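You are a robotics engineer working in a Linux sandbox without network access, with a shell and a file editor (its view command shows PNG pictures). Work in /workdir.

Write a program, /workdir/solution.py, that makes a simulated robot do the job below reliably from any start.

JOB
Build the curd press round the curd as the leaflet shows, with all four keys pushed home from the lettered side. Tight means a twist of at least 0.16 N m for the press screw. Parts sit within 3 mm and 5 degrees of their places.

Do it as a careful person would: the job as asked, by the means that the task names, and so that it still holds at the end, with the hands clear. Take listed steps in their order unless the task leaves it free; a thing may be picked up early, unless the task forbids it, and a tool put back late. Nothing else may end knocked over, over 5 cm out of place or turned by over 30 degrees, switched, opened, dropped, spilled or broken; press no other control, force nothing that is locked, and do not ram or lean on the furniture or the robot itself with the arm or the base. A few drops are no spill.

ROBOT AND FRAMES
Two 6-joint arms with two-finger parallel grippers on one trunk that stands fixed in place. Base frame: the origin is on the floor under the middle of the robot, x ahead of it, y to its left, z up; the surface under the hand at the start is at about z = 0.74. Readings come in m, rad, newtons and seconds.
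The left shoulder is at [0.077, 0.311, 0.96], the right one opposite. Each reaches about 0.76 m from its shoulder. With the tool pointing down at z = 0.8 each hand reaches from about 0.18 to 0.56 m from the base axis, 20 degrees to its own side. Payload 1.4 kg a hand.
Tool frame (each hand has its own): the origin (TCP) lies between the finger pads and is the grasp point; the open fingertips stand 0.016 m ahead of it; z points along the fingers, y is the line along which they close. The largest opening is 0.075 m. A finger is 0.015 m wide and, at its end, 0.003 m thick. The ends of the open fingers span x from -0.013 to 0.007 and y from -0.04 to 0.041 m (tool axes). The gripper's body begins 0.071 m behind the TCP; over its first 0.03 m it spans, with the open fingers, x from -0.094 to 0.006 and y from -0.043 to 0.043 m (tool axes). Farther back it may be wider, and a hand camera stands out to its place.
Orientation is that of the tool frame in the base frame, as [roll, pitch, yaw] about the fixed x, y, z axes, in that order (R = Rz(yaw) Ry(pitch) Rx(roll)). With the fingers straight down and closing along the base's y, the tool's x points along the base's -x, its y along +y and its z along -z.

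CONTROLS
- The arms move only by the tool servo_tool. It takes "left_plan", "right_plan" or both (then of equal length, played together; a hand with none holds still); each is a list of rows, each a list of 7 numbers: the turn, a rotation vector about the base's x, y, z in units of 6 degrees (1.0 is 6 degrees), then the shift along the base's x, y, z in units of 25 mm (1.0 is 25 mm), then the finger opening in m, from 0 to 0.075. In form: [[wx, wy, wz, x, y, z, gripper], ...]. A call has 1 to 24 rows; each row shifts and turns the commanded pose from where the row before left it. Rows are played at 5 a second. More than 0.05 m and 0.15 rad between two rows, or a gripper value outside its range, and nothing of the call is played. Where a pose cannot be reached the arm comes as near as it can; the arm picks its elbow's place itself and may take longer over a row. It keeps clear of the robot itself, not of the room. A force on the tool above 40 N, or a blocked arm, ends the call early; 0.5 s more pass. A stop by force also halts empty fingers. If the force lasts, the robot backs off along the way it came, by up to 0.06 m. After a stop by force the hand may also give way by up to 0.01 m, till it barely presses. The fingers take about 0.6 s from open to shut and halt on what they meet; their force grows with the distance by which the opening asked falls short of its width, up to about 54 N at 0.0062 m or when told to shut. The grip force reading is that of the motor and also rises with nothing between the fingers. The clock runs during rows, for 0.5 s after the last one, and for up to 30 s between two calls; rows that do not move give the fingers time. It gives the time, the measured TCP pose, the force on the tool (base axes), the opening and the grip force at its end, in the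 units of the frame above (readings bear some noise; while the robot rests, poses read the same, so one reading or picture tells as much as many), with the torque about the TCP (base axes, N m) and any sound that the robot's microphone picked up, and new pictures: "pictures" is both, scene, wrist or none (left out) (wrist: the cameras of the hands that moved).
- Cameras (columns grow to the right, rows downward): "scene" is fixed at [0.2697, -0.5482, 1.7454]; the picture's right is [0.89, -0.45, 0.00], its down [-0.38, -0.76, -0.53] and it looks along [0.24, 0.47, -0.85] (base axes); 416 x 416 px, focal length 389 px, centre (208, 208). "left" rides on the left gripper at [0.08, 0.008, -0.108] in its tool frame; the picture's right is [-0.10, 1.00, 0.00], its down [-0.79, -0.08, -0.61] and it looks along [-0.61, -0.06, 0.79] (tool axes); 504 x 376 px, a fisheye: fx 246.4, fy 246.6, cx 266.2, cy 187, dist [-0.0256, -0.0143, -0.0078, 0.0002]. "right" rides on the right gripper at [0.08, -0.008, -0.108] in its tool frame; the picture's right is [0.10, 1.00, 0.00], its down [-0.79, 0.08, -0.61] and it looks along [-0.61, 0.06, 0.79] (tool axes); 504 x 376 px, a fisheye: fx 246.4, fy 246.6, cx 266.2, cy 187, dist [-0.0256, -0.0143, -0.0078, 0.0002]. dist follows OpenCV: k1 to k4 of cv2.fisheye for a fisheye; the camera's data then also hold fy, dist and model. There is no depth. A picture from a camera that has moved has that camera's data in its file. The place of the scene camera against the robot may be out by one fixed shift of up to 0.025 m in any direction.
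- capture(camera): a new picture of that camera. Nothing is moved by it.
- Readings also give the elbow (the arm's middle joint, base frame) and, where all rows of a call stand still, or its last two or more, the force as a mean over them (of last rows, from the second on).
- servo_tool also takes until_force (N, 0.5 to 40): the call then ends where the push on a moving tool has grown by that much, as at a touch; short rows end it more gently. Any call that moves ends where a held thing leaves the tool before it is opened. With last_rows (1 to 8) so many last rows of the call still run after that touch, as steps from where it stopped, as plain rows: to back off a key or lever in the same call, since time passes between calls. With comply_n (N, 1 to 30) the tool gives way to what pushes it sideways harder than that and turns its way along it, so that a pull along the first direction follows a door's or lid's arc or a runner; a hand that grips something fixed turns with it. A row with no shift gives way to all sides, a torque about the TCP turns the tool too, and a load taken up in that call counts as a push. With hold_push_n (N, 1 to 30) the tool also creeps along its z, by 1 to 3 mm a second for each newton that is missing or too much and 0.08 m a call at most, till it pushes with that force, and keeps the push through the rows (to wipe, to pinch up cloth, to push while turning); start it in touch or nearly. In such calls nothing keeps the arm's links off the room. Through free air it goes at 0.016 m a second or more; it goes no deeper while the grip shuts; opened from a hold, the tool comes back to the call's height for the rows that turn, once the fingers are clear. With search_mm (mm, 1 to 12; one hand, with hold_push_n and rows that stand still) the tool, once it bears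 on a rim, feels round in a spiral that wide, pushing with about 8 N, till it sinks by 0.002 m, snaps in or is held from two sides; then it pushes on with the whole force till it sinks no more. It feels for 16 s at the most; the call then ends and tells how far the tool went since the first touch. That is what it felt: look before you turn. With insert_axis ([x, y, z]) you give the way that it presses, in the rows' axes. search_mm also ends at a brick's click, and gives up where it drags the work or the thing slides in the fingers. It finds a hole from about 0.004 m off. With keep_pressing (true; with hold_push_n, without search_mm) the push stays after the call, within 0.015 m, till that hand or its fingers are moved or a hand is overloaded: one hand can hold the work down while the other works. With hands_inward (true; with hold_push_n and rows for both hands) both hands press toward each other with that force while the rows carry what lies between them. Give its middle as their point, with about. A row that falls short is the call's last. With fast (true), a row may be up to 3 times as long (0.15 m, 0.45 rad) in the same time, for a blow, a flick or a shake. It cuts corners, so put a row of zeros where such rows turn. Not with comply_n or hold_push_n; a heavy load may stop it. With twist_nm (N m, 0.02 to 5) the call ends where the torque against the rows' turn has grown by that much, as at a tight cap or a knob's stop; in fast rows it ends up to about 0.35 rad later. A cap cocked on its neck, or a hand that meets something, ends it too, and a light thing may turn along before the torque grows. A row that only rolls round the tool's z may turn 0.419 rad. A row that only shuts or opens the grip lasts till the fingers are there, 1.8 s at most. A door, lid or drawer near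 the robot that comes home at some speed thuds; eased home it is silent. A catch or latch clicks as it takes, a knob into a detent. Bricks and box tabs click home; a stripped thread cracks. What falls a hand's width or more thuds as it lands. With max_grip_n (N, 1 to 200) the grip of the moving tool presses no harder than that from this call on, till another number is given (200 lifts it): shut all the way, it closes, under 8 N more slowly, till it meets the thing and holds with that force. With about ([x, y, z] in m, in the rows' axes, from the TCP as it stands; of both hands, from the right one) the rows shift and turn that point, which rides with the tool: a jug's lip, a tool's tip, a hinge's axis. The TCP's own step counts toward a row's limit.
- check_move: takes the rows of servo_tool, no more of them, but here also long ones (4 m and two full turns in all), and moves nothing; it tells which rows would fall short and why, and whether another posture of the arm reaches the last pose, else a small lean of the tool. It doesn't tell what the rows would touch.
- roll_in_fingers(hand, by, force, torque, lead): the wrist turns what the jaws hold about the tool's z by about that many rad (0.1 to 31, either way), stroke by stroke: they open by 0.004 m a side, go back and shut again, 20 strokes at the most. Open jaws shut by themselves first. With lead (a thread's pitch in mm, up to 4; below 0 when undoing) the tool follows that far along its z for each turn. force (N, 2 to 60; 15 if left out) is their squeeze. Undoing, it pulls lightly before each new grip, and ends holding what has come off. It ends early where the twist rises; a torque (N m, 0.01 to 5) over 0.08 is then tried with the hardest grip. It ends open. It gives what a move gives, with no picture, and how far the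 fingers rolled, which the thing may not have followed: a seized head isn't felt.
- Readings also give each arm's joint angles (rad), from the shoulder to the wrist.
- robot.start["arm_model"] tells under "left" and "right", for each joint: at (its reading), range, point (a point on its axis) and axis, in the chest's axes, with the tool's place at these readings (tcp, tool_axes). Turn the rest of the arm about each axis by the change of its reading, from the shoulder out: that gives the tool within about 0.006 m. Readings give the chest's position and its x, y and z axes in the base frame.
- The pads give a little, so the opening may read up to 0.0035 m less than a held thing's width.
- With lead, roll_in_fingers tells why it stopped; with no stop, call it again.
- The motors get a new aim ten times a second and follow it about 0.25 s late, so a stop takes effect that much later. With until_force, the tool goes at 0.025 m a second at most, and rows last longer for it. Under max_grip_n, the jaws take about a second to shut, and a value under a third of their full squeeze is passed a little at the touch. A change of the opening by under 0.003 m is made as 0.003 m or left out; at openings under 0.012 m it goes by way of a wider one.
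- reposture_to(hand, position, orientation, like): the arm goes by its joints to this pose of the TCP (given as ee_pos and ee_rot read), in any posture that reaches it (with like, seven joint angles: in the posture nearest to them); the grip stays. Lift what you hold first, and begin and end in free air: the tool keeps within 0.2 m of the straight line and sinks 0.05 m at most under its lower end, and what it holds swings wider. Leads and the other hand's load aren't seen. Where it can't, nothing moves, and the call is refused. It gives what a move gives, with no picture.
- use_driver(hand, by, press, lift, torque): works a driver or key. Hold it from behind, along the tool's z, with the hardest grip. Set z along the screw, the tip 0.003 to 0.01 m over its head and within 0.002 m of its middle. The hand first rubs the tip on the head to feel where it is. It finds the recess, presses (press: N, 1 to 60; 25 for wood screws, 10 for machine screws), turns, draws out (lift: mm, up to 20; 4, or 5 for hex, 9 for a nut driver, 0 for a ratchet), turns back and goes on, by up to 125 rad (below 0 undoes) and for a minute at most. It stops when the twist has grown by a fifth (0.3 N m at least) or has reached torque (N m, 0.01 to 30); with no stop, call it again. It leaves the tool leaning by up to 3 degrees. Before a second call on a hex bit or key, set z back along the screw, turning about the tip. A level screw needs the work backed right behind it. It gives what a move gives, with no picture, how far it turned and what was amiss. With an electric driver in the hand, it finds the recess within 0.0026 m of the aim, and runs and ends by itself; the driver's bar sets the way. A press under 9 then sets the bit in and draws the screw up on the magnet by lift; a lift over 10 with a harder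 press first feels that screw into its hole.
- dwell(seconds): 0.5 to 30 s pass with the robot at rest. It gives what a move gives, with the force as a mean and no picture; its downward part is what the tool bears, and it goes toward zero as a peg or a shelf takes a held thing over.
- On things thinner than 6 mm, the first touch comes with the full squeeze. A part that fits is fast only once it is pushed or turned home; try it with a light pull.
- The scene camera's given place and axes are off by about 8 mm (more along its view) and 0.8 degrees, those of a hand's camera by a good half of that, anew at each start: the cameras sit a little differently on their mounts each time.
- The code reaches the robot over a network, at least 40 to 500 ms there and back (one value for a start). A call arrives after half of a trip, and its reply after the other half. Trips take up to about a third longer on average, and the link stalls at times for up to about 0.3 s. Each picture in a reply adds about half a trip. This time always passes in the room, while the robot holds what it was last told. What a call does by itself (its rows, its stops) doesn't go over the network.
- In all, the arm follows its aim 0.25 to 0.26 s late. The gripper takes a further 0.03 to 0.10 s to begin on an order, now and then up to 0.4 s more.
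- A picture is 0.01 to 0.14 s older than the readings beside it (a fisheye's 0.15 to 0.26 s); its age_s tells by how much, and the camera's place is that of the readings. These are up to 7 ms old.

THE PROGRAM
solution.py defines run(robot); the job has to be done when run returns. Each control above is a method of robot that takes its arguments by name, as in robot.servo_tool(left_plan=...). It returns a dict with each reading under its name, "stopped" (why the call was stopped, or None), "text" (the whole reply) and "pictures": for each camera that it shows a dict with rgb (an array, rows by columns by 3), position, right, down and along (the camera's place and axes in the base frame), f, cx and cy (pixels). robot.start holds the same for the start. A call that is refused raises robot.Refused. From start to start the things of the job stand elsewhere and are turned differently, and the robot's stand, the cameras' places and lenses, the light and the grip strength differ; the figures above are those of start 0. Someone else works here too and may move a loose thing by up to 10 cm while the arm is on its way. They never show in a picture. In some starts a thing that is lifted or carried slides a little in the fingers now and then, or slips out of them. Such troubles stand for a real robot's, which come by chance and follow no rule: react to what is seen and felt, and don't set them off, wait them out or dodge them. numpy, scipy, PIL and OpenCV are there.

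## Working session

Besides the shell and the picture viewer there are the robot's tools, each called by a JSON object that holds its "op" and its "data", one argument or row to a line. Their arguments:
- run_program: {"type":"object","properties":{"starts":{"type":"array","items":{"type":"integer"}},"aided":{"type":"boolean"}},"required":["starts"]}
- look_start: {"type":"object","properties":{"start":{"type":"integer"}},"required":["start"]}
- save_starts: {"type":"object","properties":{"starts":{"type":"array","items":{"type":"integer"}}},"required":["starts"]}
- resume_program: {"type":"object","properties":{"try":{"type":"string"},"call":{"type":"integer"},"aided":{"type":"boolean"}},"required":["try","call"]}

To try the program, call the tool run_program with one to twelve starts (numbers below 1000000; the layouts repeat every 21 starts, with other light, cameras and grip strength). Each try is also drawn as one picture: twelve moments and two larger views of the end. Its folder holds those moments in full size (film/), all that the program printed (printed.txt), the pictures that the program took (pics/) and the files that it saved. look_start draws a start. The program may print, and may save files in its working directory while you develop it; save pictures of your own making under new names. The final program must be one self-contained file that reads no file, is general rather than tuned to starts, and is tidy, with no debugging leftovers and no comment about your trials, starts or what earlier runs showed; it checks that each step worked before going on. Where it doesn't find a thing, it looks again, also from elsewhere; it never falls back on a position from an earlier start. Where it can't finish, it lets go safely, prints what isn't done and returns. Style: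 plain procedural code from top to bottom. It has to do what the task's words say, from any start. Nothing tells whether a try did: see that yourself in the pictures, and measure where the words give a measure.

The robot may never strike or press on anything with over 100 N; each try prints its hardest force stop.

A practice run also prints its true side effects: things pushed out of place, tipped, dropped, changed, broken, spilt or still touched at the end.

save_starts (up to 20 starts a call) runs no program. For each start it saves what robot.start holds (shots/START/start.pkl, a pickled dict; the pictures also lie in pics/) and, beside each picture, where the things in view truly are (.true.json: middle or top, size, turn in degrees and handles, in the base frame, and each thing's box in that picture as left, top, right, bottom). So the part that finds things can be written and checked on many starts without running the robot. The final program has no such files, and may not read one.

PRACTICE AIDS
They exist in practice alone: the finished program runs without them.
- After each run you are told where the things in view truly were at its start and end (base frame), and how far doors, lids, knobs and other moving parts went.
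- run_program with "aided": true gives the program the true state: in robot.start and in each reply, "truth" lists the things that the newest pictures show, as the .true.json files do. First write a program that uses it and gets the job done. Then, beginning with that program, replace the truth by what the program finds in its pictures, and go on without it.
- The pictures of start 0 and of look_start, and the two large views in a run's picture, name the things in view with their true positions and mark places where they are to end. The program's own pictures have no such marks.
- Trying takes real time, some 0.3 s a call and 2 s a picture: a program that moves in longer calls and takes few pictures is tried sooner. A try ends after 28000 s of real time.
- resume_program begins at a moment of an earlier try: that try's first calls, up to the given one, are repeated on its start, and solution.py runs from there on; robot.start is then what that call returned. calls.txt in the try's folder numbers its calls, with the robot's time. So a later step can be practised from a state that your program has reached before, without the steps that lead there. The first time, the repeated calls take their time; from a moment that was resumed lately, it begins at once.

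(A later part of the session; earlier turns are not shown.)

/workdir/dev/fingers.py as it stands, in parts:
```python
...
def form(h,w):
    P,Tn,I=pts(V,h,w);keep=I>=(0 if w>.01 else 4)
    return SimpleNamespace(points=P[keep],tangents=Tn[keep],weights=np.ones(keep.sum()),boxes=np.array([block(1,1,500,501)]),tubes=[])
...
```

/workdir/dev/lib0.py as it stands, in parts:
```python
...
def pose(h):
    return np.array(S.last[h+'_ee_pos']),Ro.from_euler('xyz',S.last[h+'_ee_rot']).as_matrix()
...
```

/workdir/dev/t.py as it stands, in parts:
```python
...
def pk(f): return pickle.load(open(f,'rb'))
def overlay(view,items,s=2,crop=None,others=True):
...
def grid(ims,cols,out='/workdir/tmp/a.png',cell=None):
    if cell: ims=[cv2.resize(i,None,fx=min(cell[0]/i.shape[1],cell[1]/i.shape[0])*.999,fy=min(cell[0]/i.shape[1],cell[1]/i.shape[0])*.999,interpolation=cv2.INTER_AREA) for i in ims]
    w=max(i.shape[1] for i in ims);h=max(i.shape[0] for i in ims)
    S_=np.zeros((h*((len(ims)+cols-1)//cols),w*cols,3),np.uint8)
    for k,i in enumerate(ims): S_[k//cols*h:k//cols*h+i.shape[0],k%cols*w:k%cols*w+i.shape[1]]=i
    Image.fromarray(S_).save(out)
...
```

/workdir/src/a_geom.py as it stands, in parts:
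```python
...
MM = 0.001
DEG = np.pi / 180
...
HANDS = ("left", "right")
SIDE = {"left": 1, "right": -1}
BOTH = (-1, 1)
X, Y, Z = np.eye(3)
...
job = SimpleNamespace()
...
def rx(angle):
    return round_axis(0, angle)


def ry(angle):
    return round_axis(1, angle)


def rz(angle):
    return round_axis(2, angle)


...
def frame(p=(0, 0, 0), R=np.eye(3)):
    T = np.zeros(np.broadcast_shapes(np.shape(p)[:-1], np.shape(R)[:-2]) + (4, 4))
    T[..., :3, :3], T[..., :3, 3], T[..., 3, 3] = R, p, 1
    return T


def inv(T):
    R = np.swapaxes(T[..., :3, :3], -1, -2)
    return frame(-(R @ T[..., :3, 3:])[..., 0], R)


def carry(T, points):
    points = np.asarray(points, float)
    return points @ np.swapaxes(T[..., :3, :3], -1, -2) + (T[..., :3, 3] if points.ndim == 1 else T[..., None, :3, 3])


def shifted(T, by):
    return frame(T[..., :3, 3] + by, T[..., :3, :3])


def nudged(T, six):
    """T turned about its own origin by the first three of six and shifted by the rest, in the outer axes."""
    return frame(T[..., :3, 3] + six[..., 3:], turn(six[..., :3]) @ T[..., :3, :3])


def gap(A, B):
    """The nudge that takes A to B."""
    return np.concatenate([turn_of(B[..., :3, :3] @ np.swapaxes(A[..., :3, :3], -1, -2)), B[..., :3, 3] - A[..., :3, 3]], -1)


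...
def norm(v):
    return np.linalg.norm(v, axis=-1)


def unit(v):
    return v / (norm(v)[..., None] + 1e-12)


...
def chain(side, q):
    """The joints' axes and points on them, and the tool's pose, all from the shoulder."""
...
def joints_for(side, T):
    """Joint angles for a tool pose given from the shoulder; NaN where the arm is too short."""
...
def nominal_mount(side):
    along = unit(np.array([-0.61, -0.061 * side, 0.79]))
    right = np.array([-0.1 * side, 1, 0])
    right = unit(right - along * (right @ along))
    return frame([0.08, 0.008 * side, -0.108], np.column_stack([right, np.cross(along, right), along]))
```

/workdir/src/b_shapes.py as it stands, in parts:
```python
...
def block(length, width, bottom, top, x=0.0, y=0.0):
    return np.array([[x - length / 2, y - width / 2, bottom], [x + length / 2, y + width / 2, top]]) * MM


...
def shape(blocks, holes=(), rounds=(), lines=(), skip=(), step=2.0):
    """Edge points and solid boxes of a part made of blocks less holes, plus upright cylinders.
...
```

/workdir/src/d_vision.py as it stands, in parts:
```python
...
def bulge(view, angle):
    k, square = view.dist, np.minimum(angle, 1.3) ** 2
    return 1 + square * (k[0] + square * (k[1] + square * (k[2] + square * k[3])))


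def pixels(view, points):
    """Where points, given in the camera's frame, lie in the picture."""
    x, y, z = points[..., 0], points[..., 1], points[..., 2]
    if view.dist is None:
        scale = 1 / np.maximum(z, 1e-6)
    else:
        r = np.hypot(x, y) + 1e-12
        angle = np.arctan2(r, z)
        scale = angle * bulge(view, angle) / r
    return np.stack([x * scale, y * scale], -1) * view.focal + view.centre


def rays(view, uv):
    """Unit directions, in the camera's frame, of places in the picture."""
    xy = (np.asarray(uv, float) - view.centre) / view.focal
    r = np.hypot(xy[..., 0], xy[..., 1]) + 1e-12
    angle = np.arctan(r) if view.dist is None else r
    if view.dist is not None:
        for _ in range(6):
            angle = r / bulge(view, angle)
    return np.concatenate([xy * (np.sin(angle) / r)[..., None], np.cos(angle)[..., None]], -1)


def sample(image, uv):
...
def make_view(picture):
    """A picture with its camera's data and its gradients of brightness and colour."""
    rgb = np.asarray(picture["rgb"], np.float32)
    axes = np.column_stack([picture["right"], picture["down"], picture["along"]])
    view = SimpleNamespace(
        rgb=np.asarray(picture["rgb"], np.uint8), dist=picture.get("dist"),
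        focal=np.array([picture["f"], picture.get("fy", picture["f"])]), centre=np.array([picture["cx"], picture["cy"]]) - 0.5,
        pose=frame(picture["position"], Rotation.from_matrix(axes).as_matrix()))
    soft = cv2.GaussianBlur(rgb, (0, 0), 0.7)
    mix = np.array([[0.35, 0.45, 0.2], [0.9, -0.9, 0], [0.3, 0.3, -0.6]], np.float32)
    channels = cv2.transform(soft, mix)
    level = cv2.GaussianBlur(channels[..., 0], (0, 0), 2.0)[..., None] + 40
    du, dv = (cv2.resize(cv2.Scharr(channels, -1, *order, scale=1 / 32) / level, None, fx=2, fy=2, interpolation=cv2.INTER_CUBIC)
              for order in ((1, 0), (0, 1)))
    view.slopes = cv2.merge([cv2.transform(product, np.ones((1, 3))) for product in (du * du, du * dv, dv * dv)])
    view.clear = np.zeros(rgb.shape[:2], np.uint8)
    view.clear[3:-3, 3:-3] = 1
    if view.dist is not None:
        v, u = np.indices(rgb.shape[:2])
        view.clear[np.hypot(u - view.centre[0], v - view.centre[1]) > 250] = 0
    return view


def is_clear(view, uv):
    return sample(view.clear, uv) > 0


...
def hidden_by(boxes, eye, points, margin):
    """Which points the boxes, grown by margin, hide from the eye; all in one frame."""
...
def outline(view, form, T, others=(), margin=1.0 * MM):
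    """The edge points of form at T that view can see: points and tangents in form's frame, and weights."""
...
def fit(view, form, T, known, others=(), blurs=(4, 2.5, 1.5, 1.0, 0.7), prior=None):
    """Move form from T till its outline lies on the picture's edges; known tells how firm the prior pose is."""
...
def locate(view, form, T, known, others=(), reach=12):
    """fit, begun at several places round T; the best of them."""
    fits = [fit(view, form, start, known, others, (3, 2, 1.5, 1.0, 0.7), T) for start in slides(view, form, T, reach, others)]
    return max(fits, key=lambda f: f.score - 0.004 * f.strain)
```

View /workdir/tmp/a.png

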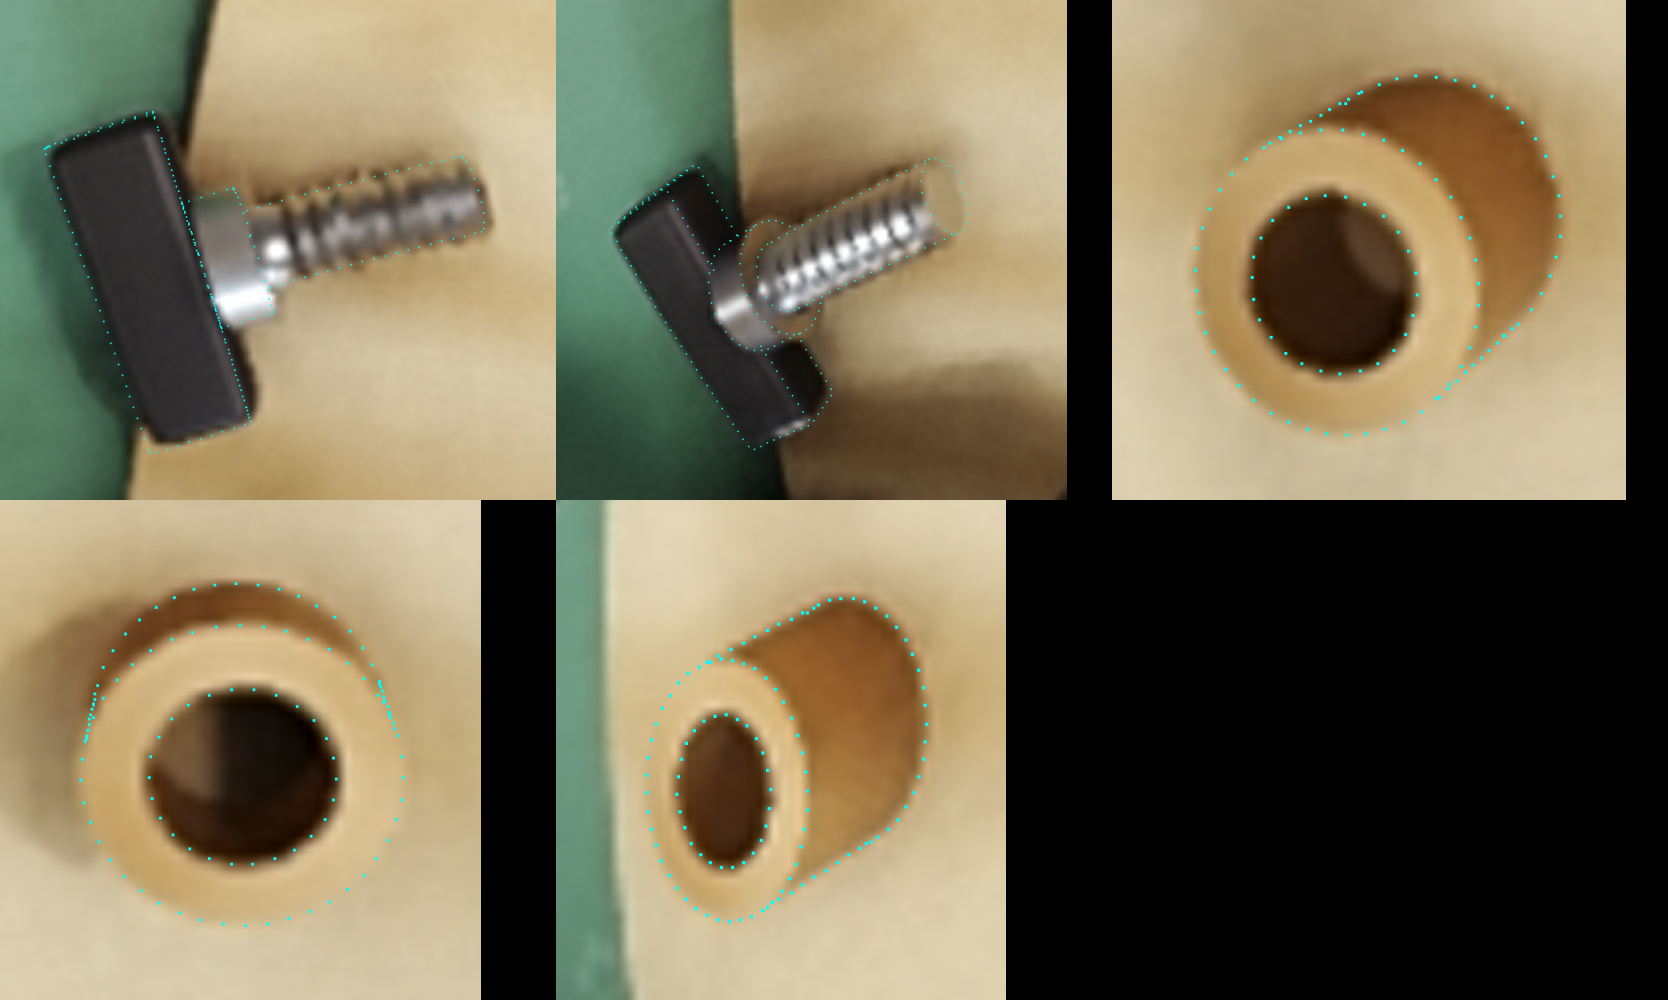

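```bash
cd /workdir && cat > src/c_parts.py <<'E'
def key_shape(shank):
    """A key along y, from the shoulder of its head; the tip is tapered."""
    taper = [((4 * a, shank - 5, 4 * b), (2.2 * a, shank, 2.2 * b)) for a in BOTH for b in BOTH]
    return shape([block(16, 22, -8, 8, y=-11), block(8, shank - 5, -4, 4, y=(shank - 5) / 2), block(4.4, 5, -2.2, 2.2, y=shank - 2.5)],
                 lines=taper, skip=[block(9, 4.9, -5, 5, y=shank - 5 + 2.45)])


def square(size, z):
    return [((a * size / 2, b * size / 2, z), (-b * size / 2, a * size / 2, z)) for a in BOTH for b in BOTH]


BASE = shape([block(270, 130, -40, 0)],
             [block(26.6, 26.6, -32, 1, x=100 * s) for s in BOTH] + [block(140.6, 14.4, -12, 1, y=37.4 * s) for s in BOTH]
             + [block(89, 62, -3, 1)] + [block(9, 110, -23.2, -14.2, x=100 * s, y=-20) for s in BOTH], step=4)
PLATE = shape([block(88, 57, 0, 11)], [block(3, 70, 8, 12, x=12.1 * (i - 2.5)) for i in range(6)])
CURD = shape([block(84, 54, 0, 40)])
SIDE_BOARD = shape([block(140, 14, 0, 74)], [block(10.8, 10, -1, 75, x=50 * s, y=7) for s in BOTH])
END_BOARD = shape([block(10, 70, 0, 62)])
FOLLOWER = shape([block(88, 59, 0, 10)], rounds=[(0, 0, 16, 10, 31), (0, 0, 9.3, 31, 31)])
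PAD = shape([], rounds=[(0, 0, 9, 0, 19)])
UPRIGHT = shape([block(26, 26, 0, 132.5), block(18, 18, 132.5, 174), block(12, 12, 174, 178)],
                [block(9, 40, z - 4.5, z + 4.5) for z in (13, 159.5)], skip=[block(20, 20, 173.9, 177.9)])
LONG_KEY = key_shape(88)
SHORT_KEY = key_shape(42)
BEAM = shape([block(250, 40, 0, 22)], [block(19, 19, -1, 23, x=100 * s) for s in BOTH], [(0, 0, 7.9, 22, 22)], square(22, 22), step=3)
SCREW = shape([block(55.5, 13, 46, 64)], rounds=[(0, 0, 7, 0, 38), (0, 0, 11.5, 38, 46)])
HOLDER = shape([], rounds=[(0, 0, 14, 0, 20), (0, 0, 8.15, 20, 20)])
TRAYS = {"left": shape([block(276.6, 291.3, -10, 0)], step=5), "right": shape([block(283, 288.6, -10, 0)], step=5)}
E
sed -i 's/^BOTH = (-1, 1)$//' src/c_parts.py
cat > src/e_hand.py <<'E'


# ---------------------------------------------------------------- the gripper in its own camera

FINGER_OUTLINES = np.array([
    [[-48, 1.0, -41], [-40.9, 1.7, -26.2], [-6.3, 0.1, 14.2], [7.5, 0.2, 16.3], [7.8, 2.0, 15.5], [8.0, 6.3, -12.7], [8.7, 23.2, -54.2], [8.3, 23.7, -62]],
    [[-46.7, 1.9, -32.4], [-28, 1.0, -10.3], [-9.7, 0.0, 11.8], [7.5, 0.2, 16.3], [7.8, 2.0, 15.5], [8.1, 6.7, -12.9], [8.1, 22.3, -50.1], [5.1, 24.4, -64.8]]])


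def finger_outlines(arm):
    """The two fingers' outlines, as their camera sees them, in mm in the tool's frame."""
    return [(line + [0, arm.width / MM / 2, 0]) * [1, s * arm.side, 1] for line, s in zip(FINGER_OUTLINES, BOTH)]


def mask_gripper(view, arm):
    def trace(line):
        points = np.concatenate([np.linspace(a, b, 5) for a, b in zip(line, line[1:])])
        return np.round(pixels(view, carry(inv(arm.camera.local), points * MM))).astype(np.int32)

    covered = np.zeros_like(view.clear)
    for line in finger_outlines(arm):
        cv2.fillPoly(covered, [trace(np.vstack([line, line[-1] - 15 * Z, line[0] - 15 * Z]))], 1)
    rail = trace(np.array([[6, y, -62] for y in (-200, -50, 0, 50, 200)]))
    cv2.fillPoly(covered, [np.vstack([rail, [[600, 500], [-100, 500]]]).astype(np.int32)], 1)
    view.clear[cv2.dilate(covered, cv2.getStructuringElement(cv2.MORPH_ELLIPSE, (7, 7))) > 0] = 0
E
cat > src/f_state.py <<'E'


# ---------------------------------------------------------------- what is known: a tree of poses and their joint covariance

SKEW = 1.5 * DEG
WOBBLE = 0.35 * DEG


def spread(turns, shifts, axes=np.eye(3)):
    """The covariance of a pose known within turns (degrees) and shifts (mm) along the axes."""
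    R = np.kron(np.eye(2), axes[:3, :3])
    return R @ np.diag(np.r_[np.ones(3) * turns * DEG, np.ones(3) * shifts * MM] ** 2) @ R.T


def add_node(parent, local, covariance, **more):
    first = len(job.covariance)
    job.covariance = np.pad(job.covariance, (0, len(covariance)))
    job.covariance[first:, first:] = covariance
    job.nodes.append(SimpleNamespace(parent=parent, local=local, slot=slice(first, len(job.covariance)), errors=None, **more))
    return job.nodes[-1]


def add_arm(name):
    """An arm hangs on a shoulder and carries a camera; each of its joints reads off by a fixed and a changing angle."""
    side = SIDE[name]
    shoulder = add_node(None, frame([0.06, 0.3 * side, 0.96], rx(0.3 * DEG * side) @ ry(-0.7 * DEG)), spread(0.5, 3))
    arm = add_node(shoulder, None, np.diag(np.repeat([SKEW, WOBBLE], 6) ** 2), name=name, side=side, held=None, view=None)
    arm.errors = np.zeros(12)
    arm.camera = add_node(arm, nominal_mount(side), spread(0.5, 4.5))
    return arm


def attach(thing, parent, local, covariance):
    """Forget all that was known of where a thing is, and put it anew on a parent (None: the room)."""
    job.covariance[thing.slot] = job.covariance[:, thing.slot] = 0
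    job.covariance[thing.slot, thing.slot] = covariance
    thing.parent, thing.local = parent, local


def loosen(thing, covariance):
    job.covariance[thing.slot, thing.slot] += covariance


def true_joints(arm, q):
    return q + arm.errors[:6] + arm.errors[6:]


def pose_of(node):
    if node is None:
        return np.eye(4)
    return pose_of(node.parent) @ (node.local if node.errors is None else chain(node.side, true_joints(node, node.q))[2])


def lever(offset):
    """What a nudge of a rigid body amounts to at a point that lies off its origin."""
    M = np.eye(6)
    M[3:, :3] = np.cross(np.eye(3), offset).T
    return M


def joint_jacobian(side, q):
    axes, points, T = chain(side, q)
    return np.swapaxes(np.concatenate([axes, np.cross(axes, T[..., None, :3, 3] - points)], -1), -1, -2)


def sensitivity(node, point):
    """How each unknown nudges a node, taken at a point that rides with it."""
    J = np.zeros((6, len(job.covariance)))
    while node is not None:
        own = lever(point - pose_of(node)[:3, 3]) @ np.kron(np.eye(2), pose_of(node.parent)[:3, :3])
        J[:, node.slot] = own if node.errors is None else np.tile(own @ joint_jacobian(node.side, true_joints(node, node.q)), 2)
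        node = node.parent
    return J


def relation(node, other, point=None):
    """The sensitivity and the covariance of a node's pose relative to another."""
    point = pose_of(node)[:3, 3] if point is None else point
    H = sensitivity(node, point) - sensitivity(other, point)
    return H, H @ job.covariance @ H.T


def learn(H, before, off, after):
    """Take in that a relation, known within before, has turned out to be off by off, within after."""
    gain = job.covariance @ H.T @ np.linalg.inv(before)
    job.covariance -= gain @ (before - after) @ gain.T
    job.covariance = (job.covariance + job.covariance.T) / 2
    change = gain @ off
    for node in job.nodes:
        if node.errors is not None:
            node.errors = node.errors + change[node.slot]
        elif node.local is not None:
            node.local = nudged(node.local, change[node.slot])


def age_wobble(arm):
    """What was learnt of the changing part of an arm's errors fades as its posture changes."""
    keep = np.exp(-0.5 * (norm(arm.q - arm.q_seen) / 0.8) ** 2 - 0.003 * (norm(arm.q - arm.q_seen) > 0.002))
    rows = np.arange(arm.slot.start + 6, arm.slot.stop)
    arm.errors[6:] *= keep
    job.covariance[rows] *= keep
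    job.covariance[:, rows] *= keep
    job.covariance[rows, rows] += (1 - keep ** 2) * WOBBLE ** 2
    arm.q_seen = arm.q


def take_readings(reply):
    for arm in job.arms:
        read = frame(reply[arm.name + "_ee_pos"], Rotation.from_euler("xyz", reply[arm.name + "_ee_rot"]).as_matrix())
        arm.q = joints_for(arm.side, shifted(read, -np.array([0.06, 0.3 * arm.side, 0.96])))
        if np.isnan(arm.q).any():
            arm.q = np.delete(reply[arm.name + "_joint angles"], 2)
        arm.width = reply[arm.name + "_gripper_width"]
        arm.force = np.array(reply[arm.name + "_contact_force"])
        arm.torque = np.array(reply[arm.name + "_ft_torque"])


# ---------------------------------------------------------------- seeing things

def take_view(arm, picture):
    age_wobble(arm)
    arm.view = make_view(picture)
    arm.view.camera = arm.camera
    mask_gripper(arm.view, arm)


def find_camera(arm, picture):
    """Learn how the camera sits on the gripper from the outline of the fingers."""
    lines = [pair for line in finger_outlines(arm) for pair in zip(line, line[1:])]
    fingers = SimpleNamespace(parent=arm, local=np.eye(4), errors=None, slot=arm.camera.slot, form=shape([block(1, 1, -200, -199)], lines=lines))
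    view = make_view(picture)
    view.pose = pose_of(arm.camera)
    H = -sensitivity(arm.camera, pose_of(arm)[:3, 3]) + sensitivity(arm, pose_of(arm)[:3, 3])
    before = H @ job.covariance @ H.T + spread(0.4, [0.3, 0.3, 0.6], pose_of(arm))
    found = locate(view, fingers.form, pose_of(arm), np.linalg.inv(before), reach=24)
    learn(H, before, gap(pose_of(arm), found.pose), np.linalg.inv(found.info))
    return found


def in_the_way(thing):
    return [(other.form, pose_of(other)) for other in job.things if other.local is not None and other is not thing]


def expectation(view, thing):
    """The relation of a thing to a camera, with what no picture can tell added to its covariance."""
    view.pose = pose_of(view.camera)
    H, covariance = relation(thing, view.camera)
    sight = pose_of(thing)[:3, 3] - view.pose[:3, 3]
    covariance += spread(0.15, 0.1 + 0.7 * norm(sight))
    covariance[3:, 3:] += np.outer(sight, sight) * 0.003 ** 2
    return H, covariance


def sighting(view, thing):
    """Fit a thing in a picture, near where it is believed to be."""
    H, before = expectation(view, thing)
    T = pose_of(thing)
    middle = carry(T, (thing.form.low + thing.form.high) / 2)
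    sight = middle - view.pose[:3, 3]
    across = (np.eye(3) - np.outer(unit(sight), unit(sight))) @ lever(middle - T[:3, 3])[3:]
    doubt = np.sqrt(np.linalg.eigvalsh(across @ before @ across.T)[-1]) / norm(sight) * view.focal[0]
    if doubt > 1.5:
        found = locate(view, thing.form, T, np.linalg.inv(before), in_the_way(thing), min(30, 3 + 2.5 * doubt))
    else:
        found = fit(view, thing.form, T, np.linalg.inv(before), in_the_way(thing), (3, 2, 1.5, 1.0, 0.7))
    found.lesson = H, before, gap(T, found.pose), np.linalg.inv(found.info)
    return found
E
python3 - <<'E'
s=open('/workdir/src/d_vision.py').read()
s=s.replace('''    if view.dist is None:
        scale = 1 / np.maximum(z, 1e-6)
    else:
        r = np.hypot(x, y) + 1e-12
        angle = np.arctan2(r, z)
        scale = angle * bulge(view, angle) / r
''','''    r = np.hypot(x, y) + 1e-12
    angle = np.arctan2(r, z)
    scale = angle * bulge(view, angle) / r
''')
s=s.replace('''    angle = np.arctan(r) if view.dist is None else r
    if view.dist is not None:
        for _ in range(6):
            angle = r / bulge(view, angle)
''','''    angle = r
    for _ in range(6):
        angle = r / bulge(view, angle)
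''')
s=s.replace('''    if view.dist is not None:
        v, u = np.indices(rgb.shape[:2])
        view.clear[np.hypot(u - view.centre[0], v - view.centre[1]) > 250] = 0
''','''    v, u = np.indices(rgb.shape[:2])
    view.clear[np.hypot(u - view.centre[0], v - view.centre[1]) > 250] = 0
''')
open('/workdir/src/d_vision.py','w').write(s)
E
cat > dev/truth.py <<'E'
exec(open('/workdir/dev/t.py').read())
FORMS={'press base':BASE,'drain plate':PLATE,'curd block':CURD,'grooved board':SIDE_BOARD,'end board':END_BOARD,'press follower':FOLLOWER,'thrust pad':PAD,'press upright':UPRIGHT,'long key':LONG_KEY,'short key':SHORT_KEY,'press beam':BEAM,'press screw':SCREW}
def survey(s): return pk(f'/workdir/runs/{"008" if s<10 else "009"}_start{s}/survey.pkl')
def truth_list(S):
    out={}
    for r in S:
        for t in r.get('truth') or []: out[(t['name'],tuple(np.round(t['centre'],2)))]=t
    return list(out.values())
def truth_poses(S):
    L=truth_list(S);out=[]
    ky=[t['yaw'] for t in L if t['name']=='long key'][0]+90
    for t in L:
        n=t['name'];F=FORMS[n];a=t['yaw']*DEG;R=rz(a);mid=(F.low+F.high)/2
        if n=='press base': mid=np.array([0,0,-.0225])
        if n=='end board': R=rz(a+np.pi/2)
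        if n in('long key','short key'): R=rz(a)
        if n=='press upright': R=rz(ky*DEG)@rx(np.pi/2)@rz(np.pi/2)
        if n=='thrust pad' and t['tilt']>45: R=rz(a)@rx(np.pi/2)
        if n=='press screw' and t['tilt']>45: continue
        out.append((n,frame(np.array(t['centre'])-R@mid,R),t['tilt']))
    d={n:T for n,T,_ in out}
    g=min([T for n,T,_ in out if n=='grooved board'],key=lambda T:T[0,3]);k=max([T for n,T,_ in out if n=='long key'],key=lambda T:T[1,3])
    Rl=g[:3,:3]@rz(np.pi/2);Rr=rz(ky*DEG);kc=carry(k,[0,.033,0])
    out.append(('left',frame(np.r_[(g[:3,3]-Rl@[.056,.064,0])[:2],.75],Rl),0));out.append(('right',frame(np.r_[(kc-Rr@[-.072,.114,0])[:2],.75],Rr),0))
    return out
FORMS.update(TRAYS)
def fresh(first):
    job.covariance=np.zeros((0,0));job.nodes=[];job.things=[];job.arms=[add_arm(h) for h in HANDS];take_readings(first)
    for a in job.arms: a.q_seen=a.q
E
cat > dev/x1.py <<'E'
exec(open('/workdir/dev/truth.py').read())
OUT=[];ims=[]
for s in range(20):
    S=survey(s);fresh(S[0])
    for n,T,tilt in truth_poses(S):
        loose=3<tilt<45
        job.things.append(add_node(None,T,spread([8,8,3] if loose else [.2,.2,.5],2 if loose else [1.5,1.5,.3] if n in TRAYS else .5),name=n,form=FORMS[n]))
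    job.things.sort(key=lambda t:-np.prod((t.form.high-t.form.low)[:2]))
    sc=[]
    for k in range(1,8):
        take_readings(S[k])
        for a in job.arms:
            if k==1: f=find_camera(a,S[k]['pictures'][a.name]);sc.append(round(f.score,2))
            take_view(a,S[k]['pictures'][a.name]);v=a.view
            for t in job.things:
                v.pose=pose_of(a.camera)
                if norm(pose_of(t)[:3,3]-v.pose[:3,3])>.5 or len(outline(v,t.form,pose_of(t),in_the_way(t))[0])<10: continue
                f=sighting(v,t)
                if f.score>.4 and f.strain<40 and f.length>60: learn(*f.lesson)
                t.last=f
                v.pose=pose_of(a.camera);T=pose_of(t)
                P=t.form.skin;eye=carry(inv(T),v.pose[:3,3]);P=P[~hidden_by(t.form.boxes,eye,P,0)]
                for F,U in in_the_way(t): P=P[~hidden_by(F.boxes,carry(inv(U),v.pose[:3,3]),carry(inv(U)@T,P),.001)]
                uv=pixels(v,carry(inv(v.pose)@T,P));ok=is_clear(v,uv)
                OUT.append(dict(s=s,k=k,h=a.name,name=t.name,score=f.score,length=f.length,strain=f.strain,P=P[ok],rgb=sample(v.rgb,uv[ok]),T=T,cam=v.pose))
            if s in (3,12) and k in (1,3,6): ims.append(overlay(v,[(t.form,pose_of(t)) for t in job.things],2)[:600])
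    print(s,sc,[np.round(a.errors[:6]/DEG,1) for a in job.arms],flush=True)
pickle.dump(OUT,open('tmp/colours.pkl','wb'))
grid(ims[:6],2)
for n in FORMS:
    O=[o for o in OUT if o['name']==n and o['length']>60];print(n,len(O),np.percentile([o['score'] for o in O],[5,25,50,75]),np.percentile([o['strain'] for o in O],[50,75,95]))
E
time python3 dev/x1.py
```

```text
0 [0.92, 0.89] [array([ 0.4,  1.5, -0.6,  3.2,  0.6,  0. ]), array([ 0.3,  0.3,  0.4, -1. ,  1.4,  1.9])]
1 [0.92, 0.9] [array([ 0.3,  0.5, -0.2, -1. ,  0.6,  0.7]), array([-0.2,  2.2, -1.1,  0.5,  0.4,  3.2])]
2 [0.91, 0.88] [array([ 0.4,  0.9, -0.7,  2.1,  0.9,  0.5]), array([-0.5,  1.2, -0.6,  1.3, -1.7,  2.7])]
3 [0.93, 0.92] [array([ 0.7, -0.1,  0.3, -1.2,  2.1, -0.7]), array([-0.3,  0. ,  0.2, -2.5, -0.8, -2. ])]
4 [0.93, 0.9] [array([-0.6,  0.9, -1. , -0.1, -2.6, -2.1]), array([-0.1,  0.8, -0.2, -0.3, -0.4, -1.9])]
5 [0.93, 0.9] [array([-0.2,  1. , -0.7,  0.8, -1.4, -0.2]), array([ 0.3,  1.6, -0.5,  0.1,  1.1, -0.8])]
6 [0.86, 0.89] [array([ 0.4,  1.5, -1.2,  1.7,  0.7,  0.2]), array([-0.7,  2. , -2.4,  3.6, -0.5,  3.5])]
7 [0.91, 0.88] [array([ 0.3,  0.8, -0.2,  0.3,  0.7, -4. ]), array([-0.5,  0.7,  0.6, -1. , -1.5,  2.5])]
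8 [0.93, 0.9] [array([-0.1,  0.6, -0.4,  1.6, -0.5,  0. ]), array([-0.9,  1. ,  0.2,  1.2, -3.5, -1.5])]
9 [0.91, 0.9] [array([-0.4,  0.5, -0.7,  0.1, -1.8,  0.2]), array([-0.5,  0.9, -0.1,  1.3, -1.1,  0.9])]
10 [0.94, 0.87] [array([ 0.1, -0.4,  0.4, -2.6,  0.1,  0.4]), array([-0.2,  0.4,  0.1, -1.4, -0. ,  0.5])]
11 [0.92, 0.89] [array([-1.5,  4.2, -4.3, -0.6,  0.5,  1.8]), array([ 0.2,  0.9, -2.9,  5.9, -0.1, -1.5])]
12 [0.91, 0.87] [array([ 0. ,  0.9,  0. ,  1.9, -0.3,  1.9]), array([ 0.2,  0.9, -0.6, -0.7, -0.2,  0. ])]
13 [0.94, 0.89] [array([-0.1,  0.8, -0. ,  0.4, -0.5,  1.6]), array([ 0.1,  1.6, -0.7,  1.1, -0.1, -1.4])]
14 [0.91, 0.91] [array([ 0.3,  1.2, -0.7,  0.9,  1.2,  2.4]), array([-0.1, -0.7,  1. , -1.5,  0.1,  2. ])]
15 [0.86, 0.89] [array([ 0.6,  1.1, -1. ,  3. ,  2.2, -0. ]), array([ 0.1,  2.4, -0.7,  4.1,  0.9, -1.6])]
16 [0.91, 0.9] [array([-0.6,  0.4, -0.3, -1.4, -2.6,  2. ]), array([ 0.2,  1.2, -0.3, -0.4,  1. , -4.6])]
17 [0.88, 0.91] [array([ 0.4,  0.2, -0.7, -2.2,  0.7,  0.2]), array([-0.5,  1.4, -0.4,  3. , -1.7, -3.8])]
18 [0.92, 0.9] [array([-0.7,  0.5, -0.3, -0.2, -2.1,  1.1]), array([ 0.2,  2.2, -1. ,  2. ,  0.5, -0.7])]
19 [0.87, 0.91] [array([-0. ,  1.4,  0. ,  1.5, -0.5,  0.3]), array([-0.6,  1. , -0.2,  0.1, -1.9,  1.9])]
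press base 185 [0.726 0.79  0.817 0.845] [ 4.999  8.839 37.737]
drain plate 101 [0.37  0.558 0.698 0.746] [ 5.157  8.843 20.729]
curd block 45 [0.463 0.678 0.708 0.757] [3.943 5.508 9.243]
grooved board 259 [0.569 0.74  0.796 0.836] [ 1.784  3.914 13.761]
end board 237 [0.527 0.627 0.71  0.779] [ 3.402  5.324 11.875]
press follower 109 [0.412 0.58  0.64  0.714] [ 2.847  4.64  11.626]
thrust pad 2 [0.804 0.813 0.825 0.837] [0.484 0.498 0.508]
press upright 293 [0.526 0.622 0.696 0.755] [ 2.784  4.938 20.59 ]
long key 195 [0.562 0.742 0.779 0.848] [ 1.205  2.44  14.868]
short key 108 [0.694 0.746 0.78  0.806] [0.711 1.254 5.151]
press beam 127 [0.723 0.813 0.852 0.878] [ 7.221 18.278 41.164]
press screw 4 [0.695 0.704 0.712 0.722] [2.359 2.812 3.072]
left 140 [0.637 0.794 0.861 0.897] [ 1.989  4.193 14.791]
right 140 [0.652 0.789 0.887 0.931] [ 3.826  8.068 24.835]
real	2m1.024s
user	1m58.661s
sys	0m2.208s
```

View /workdir/tmp/a.png

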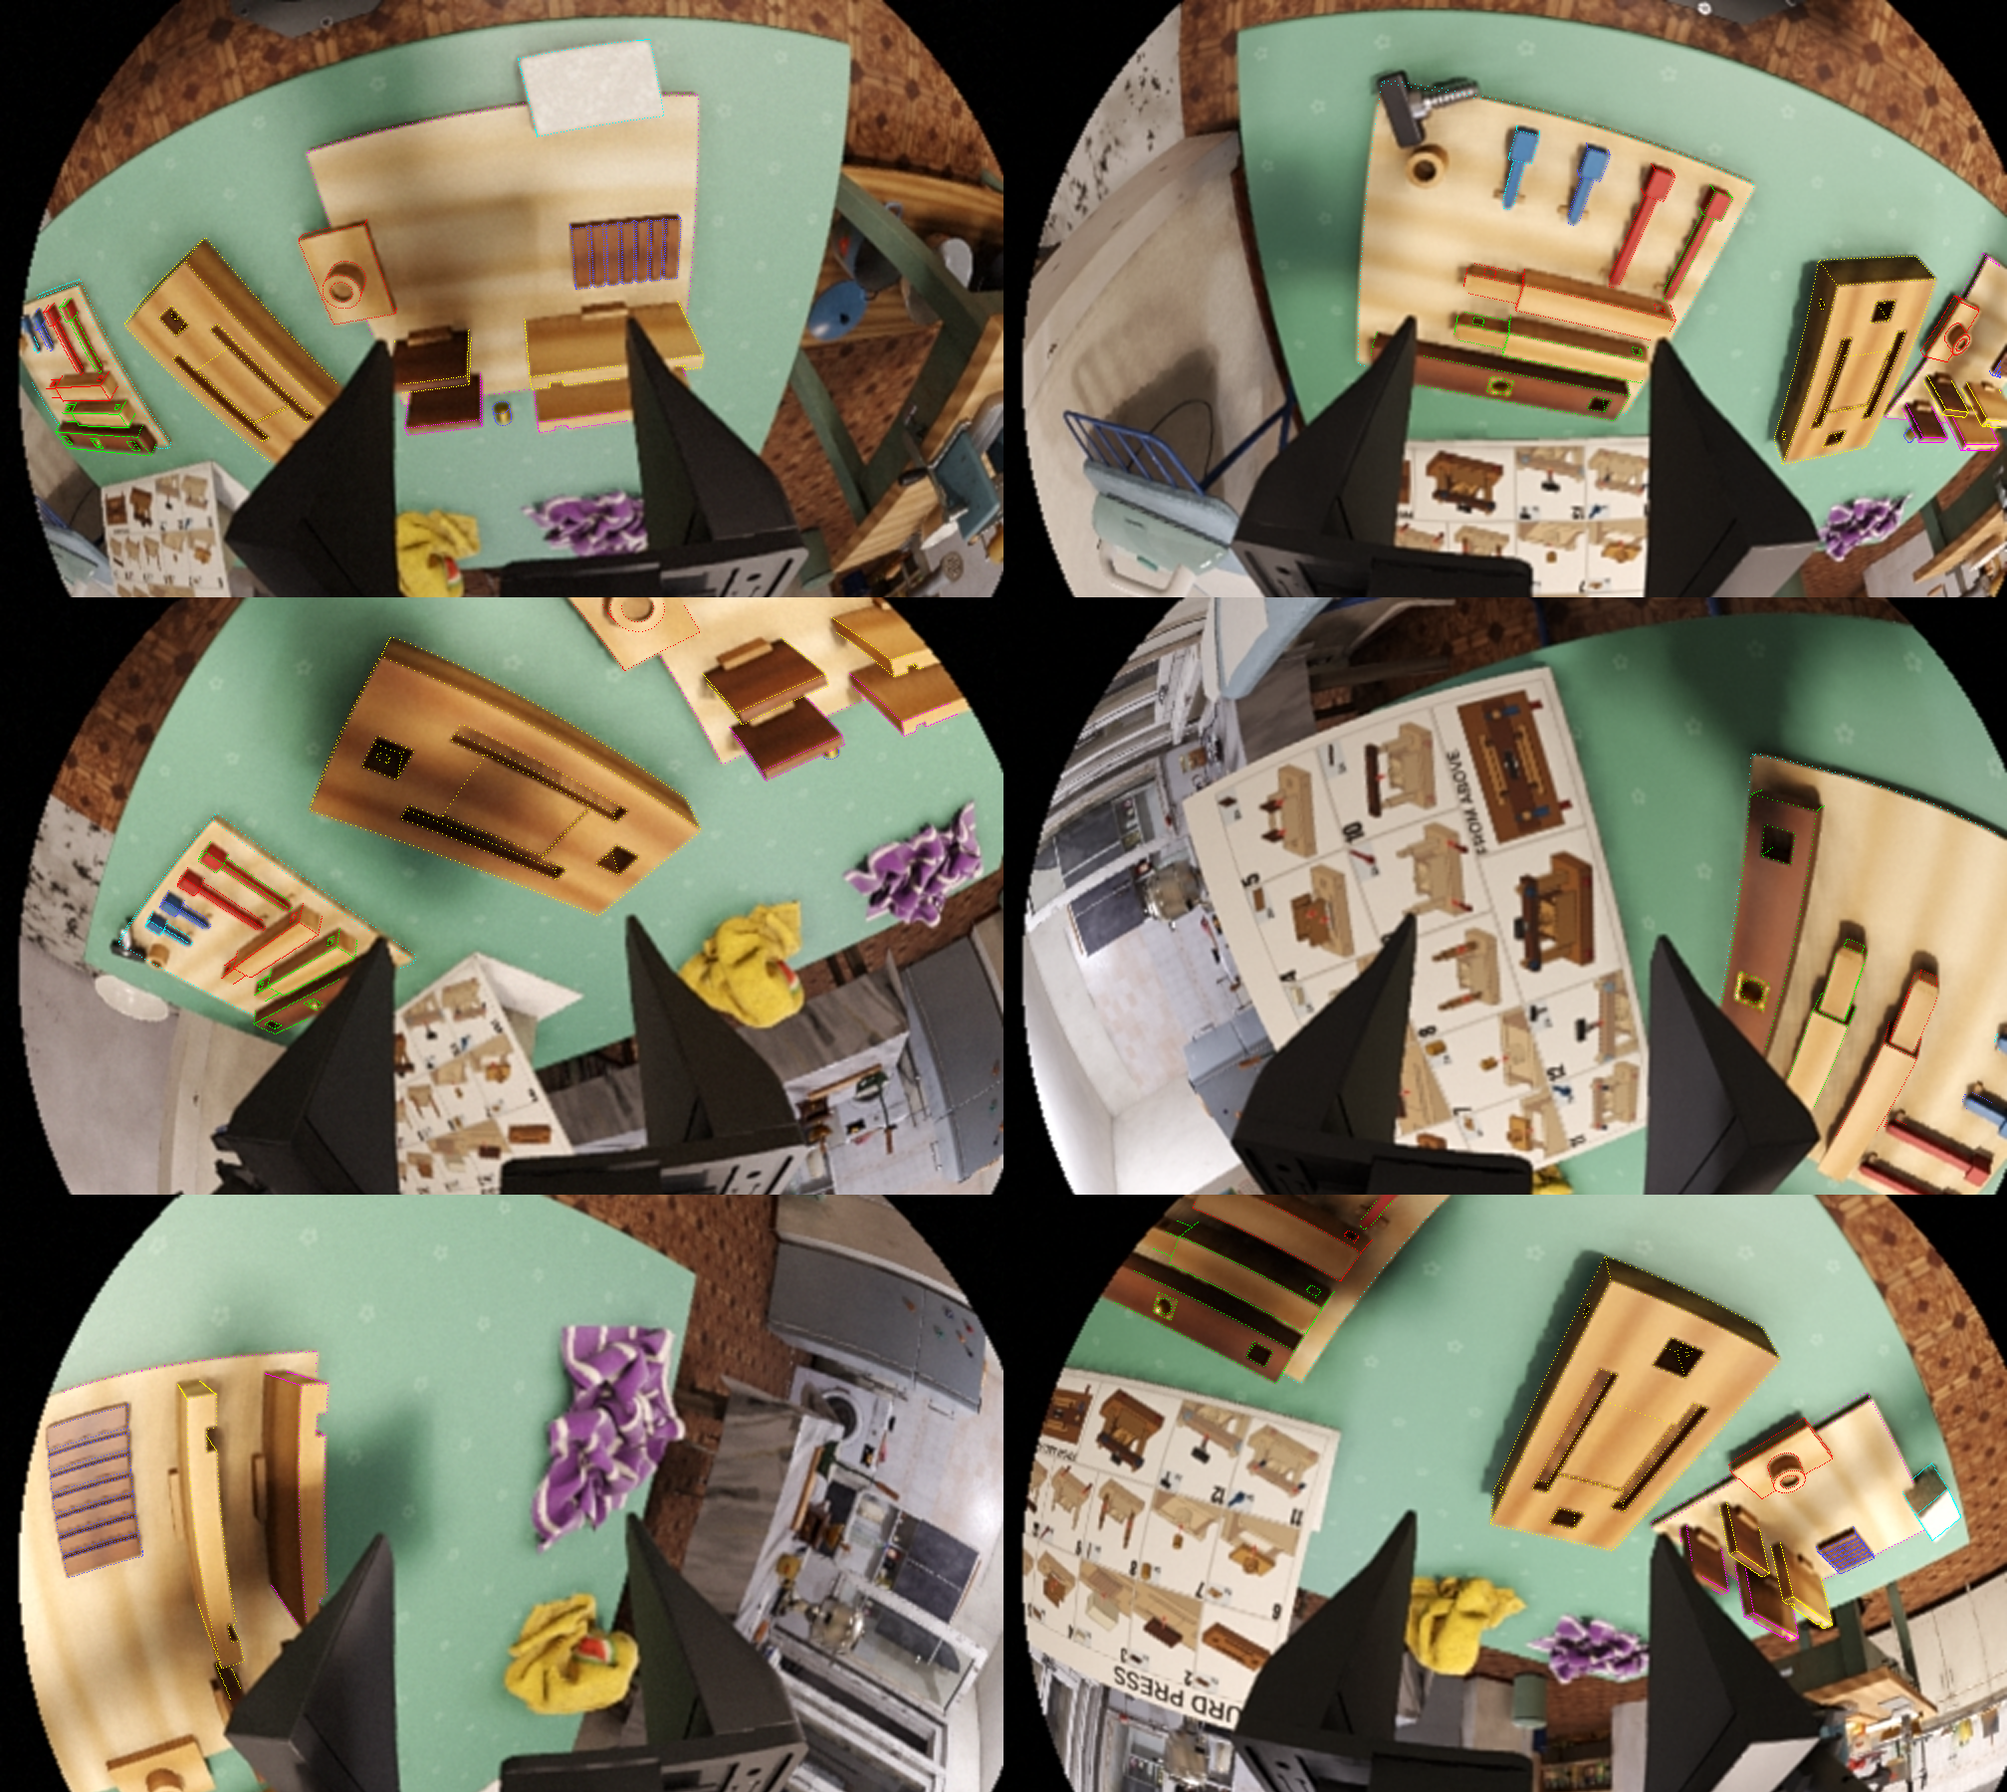

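```bash
cd /workdir && cat > dev/x1.py <<'E'
exec(open('/workdir/dev/truth.py').read())
O=pk('tmp/colours.pkl')
def feat(rgb):
    l=np.log(rgb.astype(float)+12);return np.stack([l[...,0]-l[...,1],l[...,1]-l[...,2],l.mean(-1)],-1)
ref={};G=[]
for s in range(20):
    S=survey(s)
    for k in range(1,8):
        for h in HANDS:
            f=feat(S[k]['pictures'][h]['rgb'][::3,::3]).reshape(-1,3);g=f[(f[:,0]<-.1)&(f[:,1]>0.02)&(f[:,2]>4.2)]
            ref[s,k,h]=np.median(g,0);G.append(g[::200]-ref[s,k,h])
R=np.array(list(ref.values()));print(R.mean(0),R.std(0),R.min(0),R.max(0))
ims=[]
for n in list(FORMS)+['table']:
    if n=='table': F=np.vstack(G);M=F[:1]
    else:
        Q=[o for o in O if o['name']==n and len(o['rgb'])>5 and o['score']>.5]
        if n=='press screw':
            for o in Q:o['rgb']=o['rgb'][o['P'][:,2]>.046]
        L=[feat(o['rgb'])-ref[o['s'],o['k'],o['h']] for o in Q]
        M=np.array([np.median(l,0) for l in L]);F=np.vstack([l[np.random.randint(len(l),size=30)] for l in L])
    print(f'{n:15}',np.median(F,0),(np.percentile(F,84,0)-np.percentile(F,16,0))/2,'medians',M.std(0))
    im=np.full((250,500,3),255,np.uint8)
    for ox in (0,250): cv2.rectangle(im,(ox,0),(ox+249,249),(0,0,0))
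    cv2.line(im,(83,0),(83,249),(200,200,200));cv2.line(im,(0,166),(249,166),(200,200,200));cv2.line(im,(250,62),(499,62),(200,200,200));cv2.line(im,(333,0),(333,249),(200,200,200))
    for A,c in((F,(0,0,255)),(M,(255,0,0))):
        for a,b,l in A:
            cv2.circle(im,(int(np.clip(83+a*83,0,249)),int(166-b*83)),0,c);cv2.circle(im,(int(np.clip(333+a*83,250,499)),int(62-l*83)),0,c)
    cv2.putText(im,n,(5,15),0,.5,(0,0,0));ims.append(im)
grid(ims,4)
E
time python3 dev/x1.py
```

```text
[-0.207  0.183  5.043] [0.038 0.044 0.151] [-0.329  0.107  4.521] [-0.132  0.334  5.361]
press base      [ 0.506  0.347 -0.311] [0.123 0.112 0.554] medians [0.067 0.06  0.209]
drain plate     [ 0.611  0.212 -0.572] [0.117 0.1   0.395] medians [0.077 0.055 0.247]
curd block      [ 0.234 -0.06   0.146] [0.068 0.094 0.307] medians [0.052 0.058 0.129]
grooved board   [ 0.59   0.489 -0.545] [0.137 0.145 0.374] medians [0.073 0.047 0.255]
end board       [ 0.676  0.318 -1.128] [0.157 0.122 0.545] medians [0.072 0.065 0.264]
press follower  [ 0.453  0.323 -0.22 ] [0.122 0.138 0.446] medians [0.067 0.073 0.243]
thrust pad      [ 0.479  0.829 -0.584] [0.162 0.387 0.421] medians [0.113 0.233 0.291]
press upright   [ 0.475  0.299 -0.109] [0.14  0.146 0.518] medians [0.063 0.078 0.263]
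long key        [ 0.964  0.103 -0.62 ] [0.249 0.126 0.427] medians [0.152 0.051 0.238]
short key       [ 0.106 -0.287 -0.308] [0.2   0.193 0.364] medians [0.097 0.098 0.245]
press beam      [ 0.666  0.197 -0.865] [0.106 0.126 0.503] medians [0.048 0.073 0.323]
press screw     [ 0.331  0.034 -1.05 ] [0.069 0.113 0.387] medians [0.025 0.015 0.22 ]
left            [0.336 0.134 0.078] [0.08  0.113 0.274] medians [0.051 0.058 0.141]
right           [0.386 0.154 0.03 ] [0.084 0.104 0.394] medians [0.057 0.06  0.279]
table           [ 0.     0.002 -0.007] [0.055 0.048 0.194] medians [0. 0. 0.]
real	0m2.909s
user	0m2.734s
sys	0m0.172s
```

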